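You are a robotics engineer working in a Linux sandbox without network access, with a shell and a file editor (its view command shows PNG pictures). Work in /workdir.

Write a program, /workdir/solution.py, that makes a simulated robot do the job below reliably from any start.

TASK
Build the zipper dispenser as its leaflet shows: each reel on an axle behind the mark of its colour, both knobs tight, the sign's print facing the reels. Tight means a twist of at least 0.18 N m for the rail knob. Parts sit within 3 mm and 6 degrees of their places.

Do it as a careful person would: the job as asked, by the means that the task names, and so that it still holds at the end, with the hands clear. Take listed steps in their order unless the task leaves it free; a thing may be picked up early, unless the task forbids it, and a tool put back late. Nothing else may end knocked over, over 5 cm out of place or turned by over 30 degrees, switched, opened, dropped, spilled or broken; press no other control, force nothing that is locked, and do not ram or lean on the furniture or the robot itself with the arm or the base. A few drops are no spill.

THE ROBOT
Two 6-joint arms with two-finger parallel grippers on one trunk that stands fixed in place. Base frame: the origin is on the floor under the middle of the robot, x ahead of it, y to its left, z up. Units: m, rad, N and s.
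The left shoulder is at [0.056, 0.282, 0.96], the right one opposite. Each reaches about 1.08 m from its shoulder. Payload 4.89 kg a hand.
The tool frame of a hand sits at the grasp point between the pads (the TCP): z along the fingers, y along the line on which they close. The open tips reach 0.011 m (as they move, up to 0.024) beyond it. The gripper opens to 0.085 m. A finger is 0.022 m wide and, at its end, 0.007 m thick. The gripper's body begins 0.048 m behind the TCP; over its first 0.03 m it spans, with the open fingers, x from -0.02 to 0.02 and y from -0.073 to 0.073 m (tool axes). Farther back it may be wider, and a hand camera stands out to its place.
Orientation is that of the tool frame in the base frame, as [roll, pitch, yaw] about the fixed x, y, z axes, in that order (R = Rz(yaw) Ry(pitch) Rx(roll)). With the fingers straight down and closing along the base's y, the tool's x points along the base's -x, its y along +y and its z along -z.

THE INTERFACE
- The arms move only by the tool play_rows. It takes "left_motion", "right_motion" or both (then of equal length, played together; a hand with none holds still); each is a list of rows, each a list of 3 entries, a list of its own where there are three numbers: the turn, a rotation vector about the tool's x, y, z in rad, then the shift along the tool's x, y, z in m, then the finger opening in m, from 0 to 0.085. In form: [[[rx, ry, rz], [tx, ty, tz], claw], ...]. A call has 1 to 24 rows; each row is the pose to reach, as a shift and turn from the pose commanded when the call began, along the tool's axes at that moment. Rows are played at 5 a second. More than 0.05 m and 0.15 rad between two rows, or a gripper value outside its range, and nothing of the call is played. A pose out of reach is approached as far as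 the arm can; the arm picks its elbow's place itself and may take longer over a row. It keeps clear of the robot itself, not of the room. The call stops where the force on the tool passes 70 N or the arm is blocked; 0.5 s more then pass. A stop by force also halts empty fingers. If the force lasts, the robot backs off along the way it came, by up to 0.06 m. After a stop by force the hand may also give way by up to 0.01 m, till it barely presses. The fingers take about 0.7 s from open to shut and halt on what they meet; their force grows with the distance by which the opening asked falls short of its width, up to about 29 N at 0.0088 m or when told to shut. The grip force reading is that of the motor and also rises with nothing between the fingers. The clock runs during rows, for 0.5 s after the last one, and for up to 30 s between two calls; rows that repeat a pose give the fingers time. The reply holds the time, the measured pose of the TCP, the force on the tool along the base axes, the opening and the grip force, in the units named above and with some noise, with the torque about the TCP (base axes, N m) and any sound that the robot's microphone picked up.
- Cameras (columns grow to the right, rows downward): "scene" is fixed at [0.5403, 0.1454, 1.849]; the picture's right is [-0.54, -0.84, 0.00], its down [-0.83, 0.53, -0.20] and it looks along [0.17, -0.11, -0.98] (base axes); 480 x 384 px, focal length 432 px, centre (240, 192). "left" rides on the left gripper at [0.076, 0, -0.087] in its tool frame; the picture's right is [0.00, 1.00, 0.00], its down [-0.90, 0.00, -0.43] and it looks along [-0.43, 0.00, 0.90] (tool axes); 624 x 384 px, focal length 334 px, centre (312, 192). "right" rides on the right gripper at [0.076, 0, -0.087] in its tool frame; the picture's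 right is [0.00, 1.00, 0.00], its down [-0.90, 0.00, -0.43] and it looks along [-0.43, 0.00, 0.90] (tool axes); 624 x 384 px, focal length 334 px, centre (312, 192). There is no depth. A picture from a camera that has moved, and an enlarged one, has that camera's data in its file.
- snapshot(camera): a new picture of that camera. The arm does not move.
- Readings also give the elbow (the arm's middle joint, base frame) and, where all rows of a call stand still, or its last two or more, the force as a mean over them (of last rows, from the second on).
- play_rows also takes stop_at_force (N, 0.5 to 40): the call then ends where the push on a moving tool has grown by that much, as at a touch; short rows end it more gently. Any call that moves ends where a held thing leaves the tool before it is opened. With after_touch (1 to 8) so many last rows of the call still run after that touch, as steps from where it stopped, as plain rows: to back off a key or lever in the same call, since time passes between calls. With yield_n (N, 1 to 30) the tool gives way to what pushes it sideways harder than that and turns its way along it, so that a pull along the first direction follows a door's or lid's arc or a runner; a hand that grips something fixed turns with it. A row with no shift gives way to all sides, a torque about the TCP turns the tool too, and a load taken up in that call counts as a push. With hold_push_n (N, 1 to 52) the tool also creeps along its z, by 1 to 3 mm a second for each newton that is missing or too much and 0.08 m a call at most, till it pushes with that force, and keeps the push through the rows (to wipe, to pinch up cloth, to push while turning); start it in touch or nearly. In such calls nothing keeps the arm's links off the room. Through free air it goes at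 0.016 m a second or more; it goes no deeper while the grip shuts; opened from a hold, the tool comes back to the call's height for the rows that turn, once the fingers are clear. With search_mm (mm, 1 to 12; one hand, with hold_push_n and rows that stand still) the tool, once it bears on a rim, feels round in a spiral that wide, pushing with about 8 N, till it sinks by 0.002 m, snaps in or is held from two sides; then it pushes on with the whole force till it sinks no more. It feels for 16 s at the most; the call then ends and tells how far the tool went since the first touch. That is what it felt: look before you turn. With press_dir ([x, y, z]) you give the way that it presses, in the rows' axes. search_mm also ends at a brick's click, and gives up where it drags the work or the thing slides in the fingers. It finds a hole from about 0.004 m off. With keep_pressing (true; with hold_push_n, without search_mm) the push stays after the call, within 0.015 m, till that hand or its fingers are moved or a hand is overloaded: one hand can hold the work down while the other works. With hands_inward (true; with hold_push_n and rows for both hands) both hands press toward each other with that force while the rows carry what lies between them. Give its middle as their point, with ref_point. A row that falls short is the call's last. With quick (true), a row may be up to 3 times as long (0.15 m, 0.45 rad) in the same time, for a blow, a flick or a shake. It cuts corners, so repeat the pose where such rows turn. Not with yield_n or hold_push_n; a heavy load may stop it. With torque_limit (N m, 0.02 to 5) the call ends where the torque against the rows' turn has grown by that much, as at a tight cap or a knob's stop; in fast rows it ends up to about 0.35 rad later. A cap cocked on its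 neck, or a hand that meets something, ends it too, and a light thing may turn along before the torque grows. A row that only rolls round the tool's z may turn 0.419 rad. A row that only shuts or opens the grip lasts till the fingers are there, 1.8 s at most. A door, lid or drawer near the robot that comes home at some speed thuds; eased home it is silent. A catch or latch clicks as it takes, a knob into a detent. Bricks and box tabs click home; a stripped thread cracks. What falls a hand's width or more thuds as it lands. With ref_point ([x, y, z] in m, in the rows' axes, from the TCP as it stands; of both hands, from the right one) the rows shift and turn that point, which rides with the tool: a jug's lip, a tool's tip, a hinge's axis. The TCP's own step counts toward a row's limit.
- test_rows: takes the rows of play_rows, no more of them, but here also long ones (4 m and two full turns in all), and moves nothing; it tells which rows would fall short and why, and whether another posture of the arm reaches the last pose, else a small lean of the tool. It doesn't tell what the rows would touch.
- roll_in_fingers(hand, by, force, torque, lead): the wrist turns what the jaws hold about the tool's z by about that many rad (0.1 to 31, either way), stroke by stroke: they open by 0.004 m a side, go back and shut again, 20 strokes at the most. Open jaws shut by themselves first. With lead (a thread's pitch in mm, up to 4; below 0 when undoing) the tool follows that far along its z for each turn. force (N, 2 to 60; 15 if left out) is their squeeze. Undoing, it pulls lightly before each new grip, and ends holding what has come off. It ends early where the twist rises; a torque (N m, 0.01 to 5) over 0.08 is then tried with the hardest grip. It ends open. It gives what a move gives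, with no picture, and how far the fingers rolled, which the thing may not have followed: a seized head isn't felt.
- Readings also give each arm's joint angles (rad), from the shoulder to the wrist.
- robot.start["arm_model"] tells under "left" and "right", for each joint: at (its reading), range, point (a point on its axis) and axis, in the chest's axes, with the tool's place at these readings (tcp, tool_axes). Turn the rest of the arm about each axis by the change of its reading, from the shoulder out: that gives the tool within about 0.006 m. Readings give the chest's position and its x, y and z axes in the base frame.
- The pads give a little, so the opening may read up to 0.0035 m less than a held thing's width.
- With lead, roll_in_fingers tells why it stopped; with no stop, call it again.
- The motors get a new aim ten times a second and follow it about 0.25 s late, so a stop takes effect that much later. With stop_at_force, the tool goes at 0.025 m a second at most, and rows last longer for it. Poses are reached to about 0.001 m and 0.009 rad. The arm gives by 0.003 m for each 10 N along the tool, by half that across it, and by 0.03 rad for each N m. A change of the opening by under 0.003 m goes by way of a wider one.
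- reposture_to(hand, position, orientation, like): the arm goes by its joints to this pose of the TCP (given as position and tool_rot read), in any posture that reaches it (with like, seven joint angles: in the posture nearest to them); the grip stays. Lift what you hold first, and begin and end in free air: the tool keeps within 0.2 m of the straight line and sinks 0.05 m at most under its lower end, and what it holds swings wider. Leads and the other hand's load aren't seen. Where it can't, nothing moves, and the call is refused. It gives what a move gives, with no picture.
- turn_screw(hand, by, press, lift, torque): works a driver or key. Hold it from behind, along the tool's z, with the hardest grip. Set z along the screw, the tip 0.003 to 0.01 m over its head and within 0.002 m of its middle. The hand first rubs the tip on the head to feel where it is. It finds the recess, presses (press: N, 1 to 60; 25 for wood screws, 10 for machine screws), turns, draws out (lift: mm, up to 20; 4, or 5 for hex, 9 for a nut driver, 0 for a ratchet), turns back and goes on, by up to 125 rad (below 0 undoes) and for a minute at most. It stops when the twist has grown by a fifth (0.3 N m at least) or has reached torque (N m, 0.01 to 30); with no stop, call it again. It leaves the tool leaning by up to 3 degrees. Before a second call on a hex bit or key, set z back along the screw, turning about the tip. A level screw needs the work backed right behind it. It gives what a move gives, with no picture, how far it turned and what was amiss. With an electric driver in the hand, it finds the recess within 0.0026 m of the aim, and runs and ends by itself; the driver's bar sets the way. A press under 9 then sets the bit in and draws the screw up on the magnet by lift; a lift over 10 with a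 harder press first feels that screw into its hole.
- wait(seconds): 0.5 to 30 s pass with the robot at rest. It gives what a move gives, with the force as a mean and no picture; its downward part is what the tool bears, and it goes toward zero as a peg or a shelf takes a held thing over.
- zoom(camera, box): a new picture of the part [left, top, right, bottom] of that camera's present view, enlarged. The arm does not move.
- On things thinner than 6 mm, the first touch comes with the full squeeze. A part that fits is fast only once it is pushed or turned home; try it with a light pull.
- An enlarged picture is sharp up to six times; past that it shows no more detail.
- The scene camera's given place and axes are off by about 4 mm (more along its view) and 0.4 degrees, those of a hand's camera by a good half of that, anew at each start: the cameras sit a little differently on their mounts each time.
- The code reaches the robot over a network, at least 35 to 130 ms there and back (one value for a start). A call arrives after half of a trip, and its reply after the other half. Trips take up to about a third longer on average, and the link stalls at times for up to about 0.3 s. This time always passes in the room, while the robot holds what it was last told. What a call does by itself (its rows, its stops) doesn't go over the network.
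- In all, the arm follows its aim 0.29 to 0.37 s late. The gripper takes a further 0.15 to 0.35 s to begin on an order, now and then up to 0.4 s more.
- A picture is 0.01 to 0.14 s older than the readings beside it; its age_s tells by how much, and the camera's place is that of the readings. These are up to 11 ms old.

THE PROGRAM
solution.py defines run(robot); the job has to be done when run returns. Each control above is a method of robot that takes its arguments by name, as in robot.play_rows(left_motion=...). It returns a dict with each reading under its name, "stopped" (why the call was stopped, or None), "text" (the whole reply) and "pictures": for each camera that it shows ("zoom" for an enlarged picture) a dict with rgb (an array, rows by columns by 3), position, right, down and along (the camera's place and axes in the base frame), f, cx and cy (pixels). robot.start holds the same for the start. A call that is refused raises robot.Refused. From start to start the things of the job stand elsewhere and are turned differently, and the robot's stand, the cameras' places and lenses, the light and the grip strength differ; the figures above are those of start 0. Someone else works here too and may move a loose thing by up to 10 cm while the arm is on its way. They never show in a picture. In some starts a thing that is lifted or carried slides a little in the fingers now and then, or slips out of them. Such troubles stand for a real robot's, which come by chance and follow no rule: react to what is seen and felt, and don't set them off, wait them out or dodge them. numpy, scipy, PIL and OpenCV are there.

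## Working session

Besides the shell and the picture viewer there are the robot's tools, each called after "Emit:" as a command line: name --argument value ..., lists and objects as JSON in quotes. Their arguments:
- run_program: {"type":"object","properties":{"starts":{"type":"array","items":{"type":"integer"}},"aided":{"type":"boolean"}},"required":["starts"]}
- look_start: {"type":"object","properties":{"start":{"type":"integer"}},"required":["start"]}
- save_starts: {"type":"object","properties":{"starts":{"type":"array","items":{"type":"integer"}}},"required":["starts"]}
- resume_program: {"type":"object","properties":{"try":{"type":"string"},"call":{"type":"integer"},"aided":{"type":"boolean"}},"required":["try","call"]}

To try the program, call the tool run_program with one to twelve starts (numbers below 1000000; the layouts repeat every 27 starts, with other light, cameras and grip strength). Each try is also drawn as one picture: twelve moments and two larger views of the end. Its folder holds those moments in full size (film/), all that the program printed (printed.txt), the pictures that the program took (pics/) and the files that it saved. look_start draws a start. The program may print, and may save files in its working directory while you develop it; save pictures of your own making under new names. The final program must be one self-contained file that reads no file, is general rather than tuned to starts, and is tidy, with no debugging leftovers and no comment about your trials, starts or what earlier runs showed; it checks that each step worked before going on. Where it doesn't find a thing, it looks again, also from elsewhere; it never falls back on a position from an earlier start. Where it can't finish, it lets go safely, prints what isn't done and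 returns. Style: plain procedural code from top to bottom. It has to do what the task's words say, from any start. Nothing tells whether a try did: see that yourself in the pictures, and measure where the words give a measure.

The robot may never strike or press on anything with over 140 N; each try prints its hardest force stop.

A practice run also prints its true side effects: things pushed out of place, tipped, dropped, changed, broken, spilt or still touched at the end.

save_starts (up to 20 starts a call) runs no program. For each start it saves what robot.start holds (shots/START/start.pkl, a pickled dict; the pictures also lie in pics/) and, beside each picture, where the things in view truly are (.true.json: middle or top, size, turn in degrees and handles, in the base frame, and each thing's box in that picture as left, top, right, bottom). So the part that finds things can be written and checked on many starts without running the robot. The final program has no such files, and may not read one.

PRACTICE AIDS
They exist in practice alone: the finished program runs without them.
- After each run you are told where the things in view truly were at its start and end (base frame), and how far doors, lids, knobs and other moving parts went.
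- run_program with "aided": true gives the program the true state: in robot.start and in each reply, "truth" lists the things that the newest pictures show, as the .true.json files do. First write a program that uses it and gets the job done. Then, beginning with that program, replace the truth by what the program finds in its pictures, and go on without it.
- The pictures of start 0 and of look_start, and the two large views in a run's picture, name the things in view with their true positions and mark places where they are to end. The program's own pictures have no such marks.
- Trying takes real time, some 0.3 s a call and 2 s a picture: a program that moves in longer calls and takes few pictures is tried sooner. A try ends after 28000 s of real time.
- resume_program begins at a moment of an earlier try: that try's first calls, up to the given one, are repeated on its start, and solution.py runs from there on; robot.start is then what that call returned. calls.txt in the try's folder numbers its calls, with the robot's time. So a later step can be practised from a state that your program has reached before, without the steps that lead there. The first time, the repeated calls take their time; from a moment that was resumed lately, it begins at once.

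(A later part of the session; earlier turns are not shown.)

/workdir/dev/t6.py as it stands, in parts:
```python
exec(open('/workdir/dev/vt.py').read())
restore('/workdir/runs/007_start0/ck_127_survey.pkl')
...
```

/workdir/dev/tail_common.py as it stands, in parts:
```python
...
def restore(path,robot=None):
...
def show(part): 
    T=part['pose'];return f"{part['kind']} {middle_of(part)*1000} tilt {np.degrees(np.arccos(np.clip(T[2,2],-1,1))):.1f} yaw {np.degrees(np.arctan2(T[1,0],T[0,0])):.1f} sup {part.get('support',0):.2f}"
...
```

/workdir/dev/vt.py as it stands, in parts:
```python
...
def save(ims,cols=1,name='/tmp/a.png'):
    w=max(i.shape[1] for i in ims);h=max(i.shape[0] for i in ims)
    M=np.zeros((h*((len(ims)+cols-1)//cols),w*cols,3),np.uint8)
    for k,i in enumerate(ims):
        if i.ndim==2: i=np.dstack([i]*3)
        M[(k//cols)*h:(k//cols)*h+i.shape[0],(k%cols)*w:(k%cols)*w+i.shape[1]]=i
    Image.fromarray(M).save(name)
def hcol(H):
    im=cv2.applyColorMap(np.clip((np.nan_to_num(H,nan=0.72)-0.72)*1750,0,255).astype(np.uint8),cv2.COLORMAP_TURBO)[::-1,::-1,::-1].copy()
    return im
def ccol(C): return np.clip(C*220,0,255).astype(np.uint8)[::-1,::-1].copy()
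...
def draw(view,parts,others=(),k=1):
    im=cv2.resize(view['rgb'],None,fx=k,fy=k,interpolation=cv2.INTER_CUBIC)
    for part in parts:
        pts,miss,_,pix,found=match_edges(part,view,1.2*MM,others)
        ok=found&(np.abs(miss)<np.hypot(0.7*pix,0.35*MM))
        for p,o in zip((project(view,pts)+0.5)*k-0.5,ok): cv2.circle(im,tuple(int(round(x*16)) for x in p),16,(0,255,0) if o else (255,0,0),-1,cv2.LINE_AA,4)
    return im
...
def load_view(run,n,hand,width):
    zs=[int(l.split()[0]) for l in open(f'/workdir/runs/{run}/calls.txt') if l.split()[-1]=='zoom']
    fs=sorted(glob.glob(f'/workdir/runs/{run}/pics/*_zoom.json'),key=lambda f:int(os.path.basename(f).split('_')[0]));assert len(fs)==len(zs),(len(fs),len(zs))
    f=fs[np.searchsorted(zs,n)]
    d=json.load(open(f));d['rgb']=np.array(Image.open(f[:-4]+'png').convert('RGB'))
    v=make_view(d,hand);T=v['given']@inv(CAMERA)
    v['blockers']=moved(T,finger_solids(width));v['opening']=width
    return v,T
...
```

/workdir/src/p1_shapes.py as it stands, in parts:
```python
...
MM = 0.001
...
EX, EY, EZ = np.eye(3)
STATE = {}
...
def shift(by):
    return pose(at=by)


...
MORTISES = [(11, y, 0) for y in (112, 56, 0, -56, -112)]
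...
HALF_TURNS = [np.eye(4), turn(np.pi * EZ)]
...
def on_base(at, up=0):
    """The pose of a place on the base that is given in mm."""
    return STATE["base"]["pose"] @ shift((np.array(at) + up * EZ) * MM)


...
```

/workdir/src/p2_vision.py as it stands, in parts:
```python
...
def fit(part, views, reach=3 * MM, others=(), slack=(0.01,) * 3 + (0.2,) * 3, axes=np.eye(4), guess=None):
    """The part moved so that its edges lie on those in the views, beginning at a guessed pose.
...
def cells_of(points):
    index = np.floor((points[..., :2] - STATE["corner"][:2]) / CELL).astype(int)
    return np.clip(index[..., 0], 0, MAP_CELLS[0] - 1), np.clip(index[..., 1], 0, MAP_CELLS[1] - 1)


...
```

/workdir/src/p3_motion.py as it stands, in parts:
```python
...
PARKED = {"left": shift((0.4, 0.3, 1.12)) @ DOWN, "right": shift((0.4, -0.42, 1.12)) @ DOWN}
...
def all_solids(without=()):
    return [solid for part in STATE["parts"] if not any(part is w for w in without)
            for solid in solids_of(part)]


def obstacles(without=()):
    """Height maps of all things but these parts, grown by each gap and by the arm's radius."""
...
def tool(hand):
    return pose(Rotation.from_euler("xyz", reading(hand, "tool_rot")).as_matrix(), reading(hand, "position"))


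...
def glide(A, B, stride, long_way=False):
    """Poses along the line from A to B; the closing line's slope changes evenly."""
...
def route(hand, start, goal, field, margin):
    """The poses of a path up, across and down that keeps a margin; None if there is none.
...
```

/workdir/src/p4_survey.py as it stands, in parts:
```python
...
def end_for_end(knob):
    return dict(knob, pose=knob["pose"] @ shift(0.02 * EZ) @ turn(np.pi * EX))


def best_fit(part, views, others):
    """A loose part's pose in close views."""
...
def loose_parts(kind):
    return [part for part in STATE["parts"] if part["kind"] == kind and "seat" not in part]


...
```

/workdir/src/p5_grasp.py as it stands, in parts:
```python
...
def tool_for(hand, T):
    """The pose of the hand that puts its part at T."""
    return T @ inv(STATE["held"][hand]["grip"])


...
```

View /tmp/a.png

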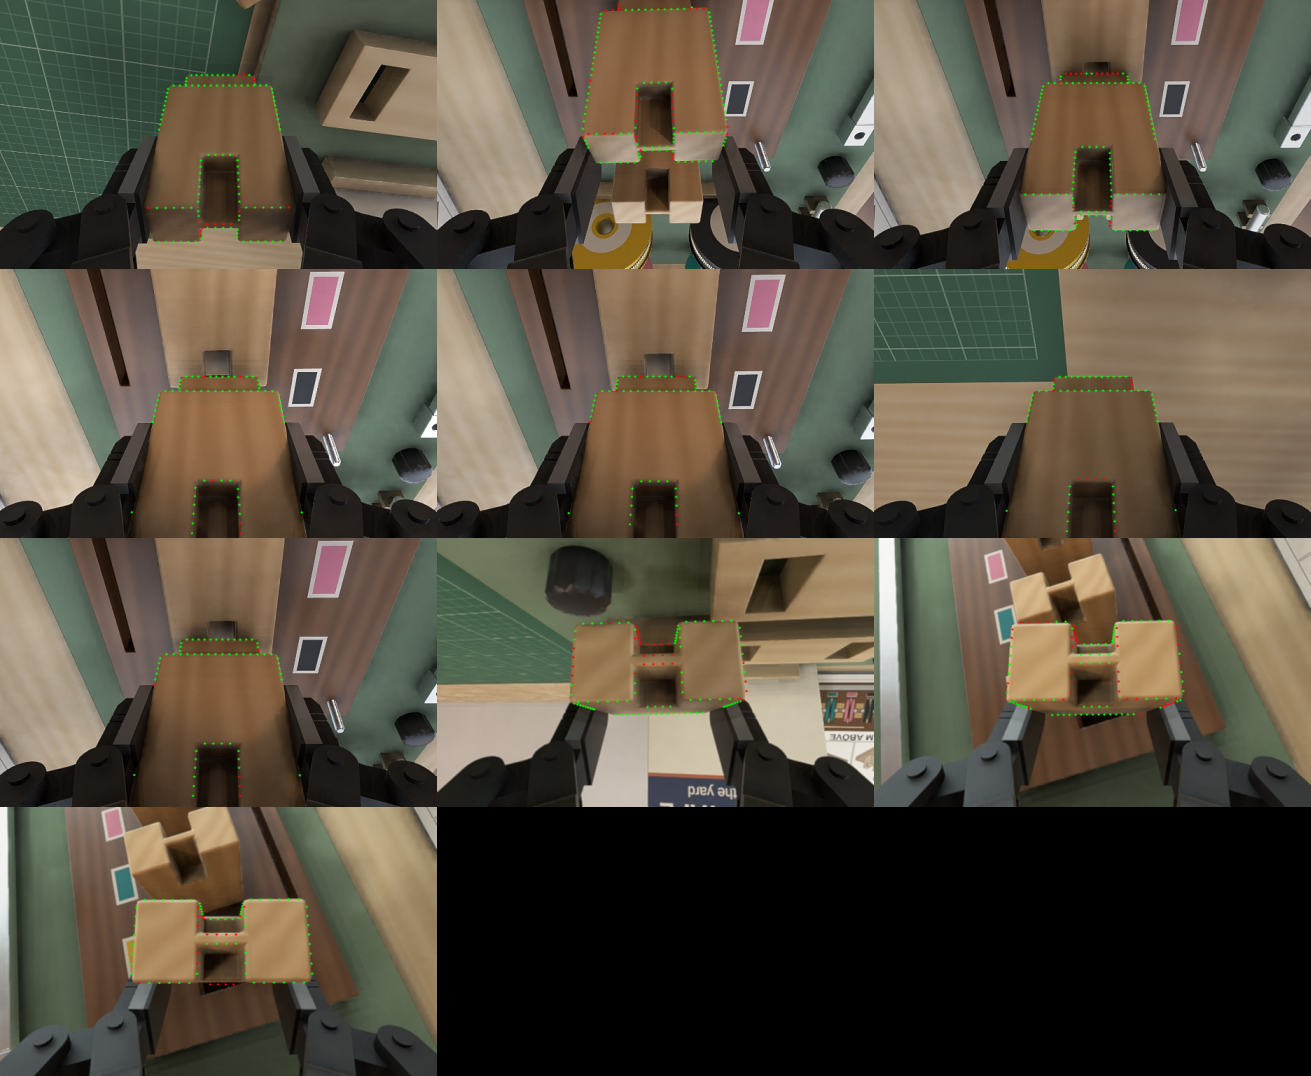

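```bash
cd /workdir && sed -n '217,222p' runs/016_start4/calls.txt; grep "^\[176" runs/016_start4/log.txt | cut -c1-120 | head -24; cat > /tmp/t.py <<'E'
exec(open('/workdir/dev/vt.py').read())
run='016_start4'
restore(glob.glob(f'/workdir/runs/{run}/ck_205*')[0])
v0,A=load_view(run,219,'right',0.05);v1,B=load_view(run,221,'right',0.05)
print(A*1000,B*1000,sep='\n')
im=hcol(obstacles()[0]);im2=ccol(STATE['map']['colours'])
for T in glide(A,B,0.01):
    i,j=cells_of(T[:3,3]);im[::-1,::-1][i,j]=255;im2[::-1,::-1][i,j]=255
save([np.vstack([im[50:300,250:650],im2[50:300,250:650]]).repeat(2,0).repeat(2,1)])
E
python3 /tmp/t.py
```

```text
217 380.9 s play_rows
218 383.4 s play_rows
219 383.5 s zoom
220 388.3 s play_rows
221 388.4 s zoom
222 389.9 s play_rows
[176 t=259 real=440] survey 71 cpu 111
[176 t=259 real=440]      base [802.7 -27.5 760.3] tilt 0.0 yaw -0.0 sup 0.00 lik 0.00
[176 t=259 real=440]      sign [ 893.6 -297.4  828.6] tilt 3.1 yaw -0.0 sup 0.84 lik 1.00
[176 t=259 real=440]      reel [744.3 317.5 790. ] tilt 90.0 yaw -0.2 sup 0.86 lik 0.90
[176 t=259 real=440]      reel [862.3 317.1 791.9] tilt 89.7 yaw -0.0 sup 0.80 lik 0.92
[176 t=259 real=440]      reel [744.3 197.2 790.3] tilt 90.1 yaw -0.0 sup 0.77 lik 0.91
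[176 t=259 real=440]      reel [862.2 197.4 792.2] tilt 90.4 yaw -0.1 sup 0.72 lik 0.94
[176 t=259 real=440]      rail [656.7 -27.2 758.7] tilt 0.6 yaw -0.0 sup 0.80 lik 1.00
[176 t=259 real=440]      upright [ 718.6 -463.2  777.3] tilt 0.2 yaw 45.3 sup 0.88 lik 0.90
[176 t=259 real=440]      upright [ 809.6 -450.5  777.6] tilt 0.3 yaw 99.9 sup 0.88 lik 0.84
[176 t=259 real=440]      upright [ 948.1 -144.5  759.5] tilt 84.1 yaw 103.2 sup 0.89 lik 0.75
[176 t=259 real=440]      upright [ 944.5 -298.5  777.9] tilt 0.3 yaw 69.1 sup 0.81 lik 0.85
[176 t=259 real=440]      upright [ 601.6 -141.5  777.7] tilt 0.5 yaw -89.1 sup 0.79 lik 0.86
[176 t=259 real=440]      axle [ 647.3 -242.3  765.4] tilt 89.8 yaw -0.2 sup 0.74 lik 0.86
[176 t=259 real=440]      axle [ 647.2 -332.4  766.1] tilt 90.7 yaw -0.1 sup 0.72 lik 0.87
[176 t=259 real=440]      axle [652.6 307.1 767. ] tilt 97.9 yaw 10.6 sup 0.61 lik 0.87
[176 t=259 real=440]      axle [641.3 214.  767.1] tilt 94.5 yaw 159.4 sup 0.52 lik 0.83
[176 t=259 real=440]      knob [ 716.7 -372.2  758.1] tilt 4.0 yaw 0.1 sup 0.79 lik 0.98
[176 t=259 real=440]      knob [654.  152.6 757. ] tilt 5.0 yaw 0.8 sup 0.70 lik 0.88
[176 t=259 real=440]      ? axle [653.  216.9 767.7] tilt 100.0 yaw -0.6 sup 0.53 lik 0.72
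[176 t=259 real=440]      ? upright [ 721.1 -283.2  753. ] tilt 90.1 yaw -179.9 sup 0.51 lik 0.62
[176 t=259 real=440]      ? upright [ 795.7 -265.   755. ] tilt 88.4 yaw 90.0 sup 0.46 lik 0.53
[176 t=259 real=440]      ? axle [901.1 378.8 746.9] tilt 87.7 yaw 88.8 sup 0.46 lik 0.48
[176 t=259 real=440] ===== fit_upright ((11, 112, 0),)
[[-949.8 -173.7  260.   807.9]
 [-167.7  984.8   45.  -449.7]
 [-263.9   -0.9 -964.5  832.4]
 [   0.     0.     0.  1000. ]]
[[   -3.2 -1000.      0.9   813.7]
 [ -965.3     3.3   261.1    25.4]
 [ -261.1    -0.   -965.3   860.3]
 [    0.      0.      0.   1000. ]]
```

View /tmp/a.png

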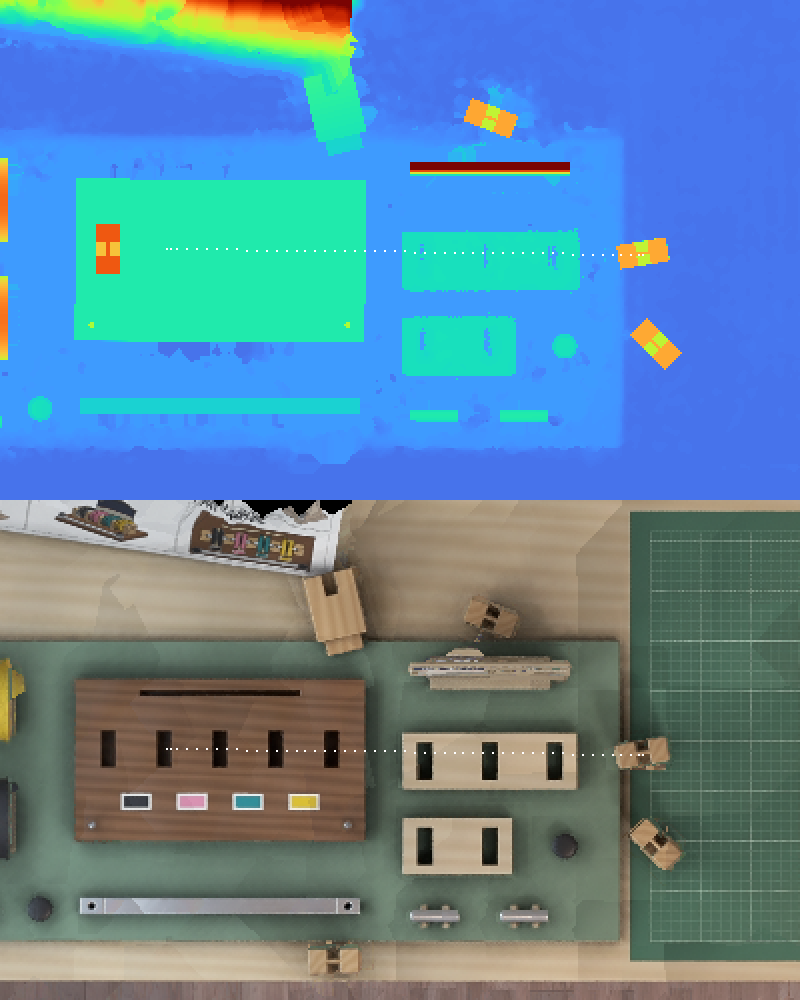

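```bash
cd /workdir && cat > /tmp/t.py <<'E'
exec(open('/workdir/dev/vt.py').read())
def R(hand,goal,name):
    field=obstacles([STATE['held'].get(hand)])
    for m in (0.01,0.004):
        t=time.time();p=route(hand,tool(hand),goal,field,m);print(name,m,p and len(p),'%.1f s'%(time.time()-t))
restore(glob.glob('/workdir/runs/016_start1/ck_421*')[0])
R('right',tool_for('right',shift(0.037*EZ)@on_base(MORTISES[3])),'s1 a');R('right',tool_for('right',shift(0.037*EZ)@on_base(MORTISES[3])@HALF_TURNS[1]),'s1 b')
restore(glob.glob('/workdir/runs/016_start1/ck_266*')[0])
R('right',tool_for('right',shift(0.037*EZ)@on_base(MORTISES[3])),'s1 a');R('right',tool_for('right',shift(0.037*EZ)@on_base(MORTISES[3])@HALF_TURNS[1]),'s1 b')
restore(glob.glob('/workdir/runs/016_start3/ck_3_*')[0]);R('left',PARKED['left'],'s3')
restore(glob.glob('/workdir/runs/016_start5/ck_974_*')[0]);R('left',PARKED['left'],'s5')
ims=[]
restore(glob.glob('/workdir/runs/016_start5/ck_505*')[0]);rail0=loose_parts('rail')[0];print(show(rail0))
restore(glob.glob('/workdir/runs/016_start5/ck_52*')[0]);rail=loose_parts('rail')[0]
t=time.time();r=best_fit(rail0,rail['views'],all_solids([rail]));print(show(r),time.time()-t);ims+=[draw(v,[r]) for v in rail['views']]
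for ck in ('603','417'):
    restore(glob.glob(f'/workdir/runs/016_start2/ck_{ck}*')[0])
    k=[p for p in STATE['parts'] if p['kind']=='knob' and 'home' in p][0]
    for T in (k['home'],end_for_end(dict(k,pose=k['home']))['pose']):
        t=time.time();r=best_fit(dict(k,pose=T),k['views'],all_solids([k]));print(show(r),time.time()-t, fit(end_for_end(r),k['views'],2*MM,all_solids([k]),(0.003,)*3+(0.004,)*3)['support'])
    ims+=[draw(v,[r]) for v in k['views']]
save([cv2.resize(i,None,fx=0.7,fy=0.7,interpolation=cv2.INTER_AREA) for i in ims],2)
E
python3 /tmp/t.py
```

```text
s1 a 0.01 None 0.0 s
s1 a 0.004 None 0.0 s
s1 b 0.01 31 0.1 s
s1 b 0.004 30 0.2 s
s1 a 0.01 None 0.1 s
s1 a 0.004 32 0.1 s
s1 b 0.01 None 0.1 s
s1 b 0.004 26 0.1 s
s3 0.01 11 0.1 s
s3 0.004 11 0.1 s
s5 0.01 16 0.1 s
s5 0.004 16 0.1 s
rail [657.   71.5 760.1] tilt 9.1 yaw 0.1 sup 0.69
rail [657.8  72.6 760.7] tilt 0.6 yaw -0.6 sup 0.62 4.251041889190674
knob [701.1 202.  759.8] tilt 180.0 yaw -180.0 sup 0.88 0.1155548095703125 0.7726639886265293
knob [701.1 202.  759.8] tilt 180.0 yaw -180.0 sup 0.88 0.11565828323364258 0.7726639886265293
knob [654.  251.  758.2] tilt 0.0 yaw 0.0 sup 0.75 1.2027475833892822 0.4691768793535789
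knob [654.  251.  758.2] tilt 0.0 yaw 0.0 sup 0.75 1.239903450012207 0.4691768793535057
```

View /tmp/a.png

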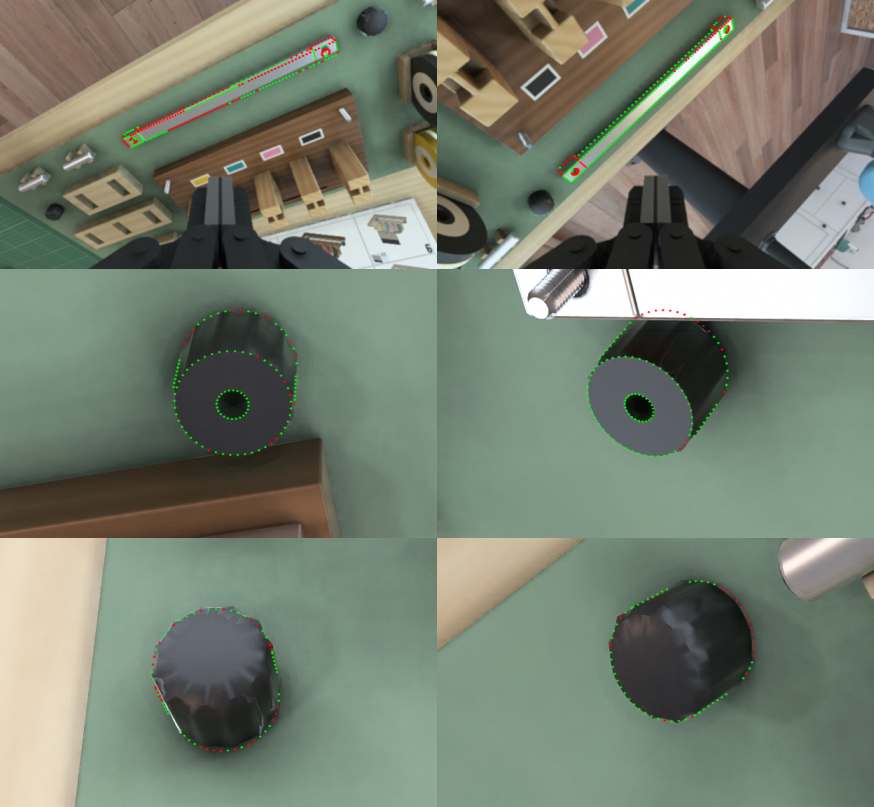

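```bash
cd /workdir && wc -l src/*.py && cat build.sh && cat dev/tail_log.py
```

```text
   363 src/p1_shapes.py
   577 src/p2_vision.py
   325 src/p3_motion.py
   212 src/p4_survey.py
   410 src/p5_grasp.py
   267 src/p6_task.py
  2154 total
#!/bin/bash
cd /workdir
if [ -z "$1" ]; then cat src/p*.py > solution.py; else cat src/p*.py dev/tail_common.py "$@" > solution.py; fi
python3 -m py_compile solution.py && wc -l solution.py
DEV['dir']=os.getcwd();DEV['logfile']=open('log.txt','a')
def wrap(name,after):
    f=globals()[name]
    def g(*a,**k):
        t=time.process_time();r=f(*a,**k);after(r,time.process_time()-t,*a,**k);return r
    g.__name__=name;globals()[name]=g
def after_inspect(r,t,part):
    log('inspect',r,show(part),f'cpu {t:.1f}')
    overlay('inspect_'+part['kind'],DEV['views'][-3:] if not r else part['views'],[part],all_solids([part]))
wrap('inspect',after_inspect)
DEV['views']=[]
def after_picture(r,t,*a,**k): DEV['views']=DEV['views'][-3:]+[r]
wrap('picture',after_picture)
def after_refit(r,t,part,views,others,slack,axes=None,*a,**k):
    who=sys._getframe(2).f_code.co_name
    if who=='on_anchor' or who=='inspect': return
    axes=shift(middle_of(part)) if axes is None else axes
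    d=inv(axes)@r['pose']@inv(part['pose'])@axes
    log(' refit',who,part['kind'],f"sup {r['support']:.2f}",'moved',(middle_of(r)-middle_of(part))@axes[:3,:3]*1000,np.degrees(turn_vector(d)),*[f"{v['camera'][0]} {v['support']:.2f} {(spot(v['correction'],middle_of(part))-middle_of(part))*1000}" for v in views if 'correction' in v])
    anchor=sys._getframe(2).f_locals.get('anchor',STATE['base'] if who=='is_seated' else None)
    if len(views)<=4: overlay(who+'_'+part['kind'],views,[r]+([anchor] if anchor else []),all_solids([p for p in STATE['parts'] if p is anchor or (p['kind']==part['kind'] and distance(p['pose'],part['pose'])<0.012)]))
wrap('refit',after_refit)
_take_hold=take_hold
def take_hold(part,plan):
    G=plan['from']@inv(plan['grip']);H=plan['to']@inv(plan['grip'])
    log('plan',plan['hand'],f"cost {plan['cost']:.2f} w {plan['width']*1000:.0f}",'rest' if plan.get('rest') else '','z pick',G[:3,2]*100,'z place',H[:3,2]*100,'tcp in part',inv(plan['grip'])[:3,3]*1000,'to',plan['to'][:3,3]*1000,'skew %.0f'%np.degrees(offness(part,plan['from'])[1]))
    _take_hold(part,plan)
    log(' picked, width',reading(plan['hand'],'grip_width')*1000,'force',reading(plan['hand'],'ft_force'))
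def after_survey(r,t):
    log('survey',len(STATE['map']['views']),f'cpu {t:.0f}')
    for p in STATE['parts']: log('    ',show(p),f"lik {p.get('likeness',0):.2f}")
    for p in STATE['doubtful']:
        if p['support']>0.4: log('     ?',show(p),f"lik {p.get('likeness',0):.2f}")
    H=obstacles()[0]
    im=cv2.applyColorMap(np.clip((H-0.72)*1300,0,255).astype(np.uint8),cv2.COLORMAP_TURBO)[::-1,::-1]
    cv2.imwrite(f"map{DEV['calls']}.png",np.hstack([im,np.clip(STATE['map']['colours']*220,0,255).astype(np.uint8)[::-1,::-1,::-1]]))
wrap('survey',after_survey)
def after_push(r,t,hand,*a,**k): log('  push left %.1f'%(r*1000),reading(hand,'ft_force'),reading(hand,'moment')*1000)
wrap('push',after_push)
def after_axle_in(r,t,reel): log('  axle_in',r)
wrap('axle_in',after_axle_in)
def after_plan(r,t,part,*a): log(f'  plan_move cost {r["cost"]:.2f} cpu {t:.0f}')
wrap('plan_move',after_plan)
def after_claw(r,t,hand,o):
    if sys._getframe(2).f_code.co_name=='centre_axle': log('  pinch',o*1000,r*1000)
wrap('set_claw',after_claw)
def after_seated(r,t,part,views):
    if not r: log('  NOT SEATED',show(part))
wrap('is_seated',after_seated)
class Trouble(Exception):
    def __init__(s,m):
        super().__init__(m);log('TROUBLE',m)
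def before(name):
    f=globals()[name]
    def g(*a):
        log('=====',name,a);checkpoint(name[4:] if a else name);return f(*a)
    g.__name__=name;globals()[name]=g
for n in ('fit_upright','fit_rail','fit_knob','fit_reel','fit_sign','clear_hands'): before(n)
STEPS={(globals()[f.__name__],at):name for (f,at),name in STEPS.items()}
_run=run
def run(robot):
    import traceback
    try: _run(robot)
    except Exception: log(traceback.format_exc());print(traceback.format_exc()[-600:])
    log('END',len(STATE['placed']))
def resume_from(paths,skip=True):
    "makes run() go on from the checkpoint that suits the start"
    import glob
    def begin(robot):
        best=None
        for p in paths:
            p=glob.glob('/workdir/runs/'+p+'*.pkl')[0]
            r=Uk(open(p,'rb')).load()['readings']
            d=abs(r['t']-robot.start['t'])/100+sum(np.linalg.norm(np.subtract(r[h+'_position'],robot.start[h+'_position'])) for h in HANDS)
            if best is None or d<best[0]: best=(d,p)
        Uk.memo_.clear();restore(best[1],robot);log('resumed',best)
    globals()['begin']=begin
    for name in ('survey','clear_hands') if skip else ():
        def once(name=name,f=globals()[name]): globals()[name]=f
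        globals()[name]=once
```

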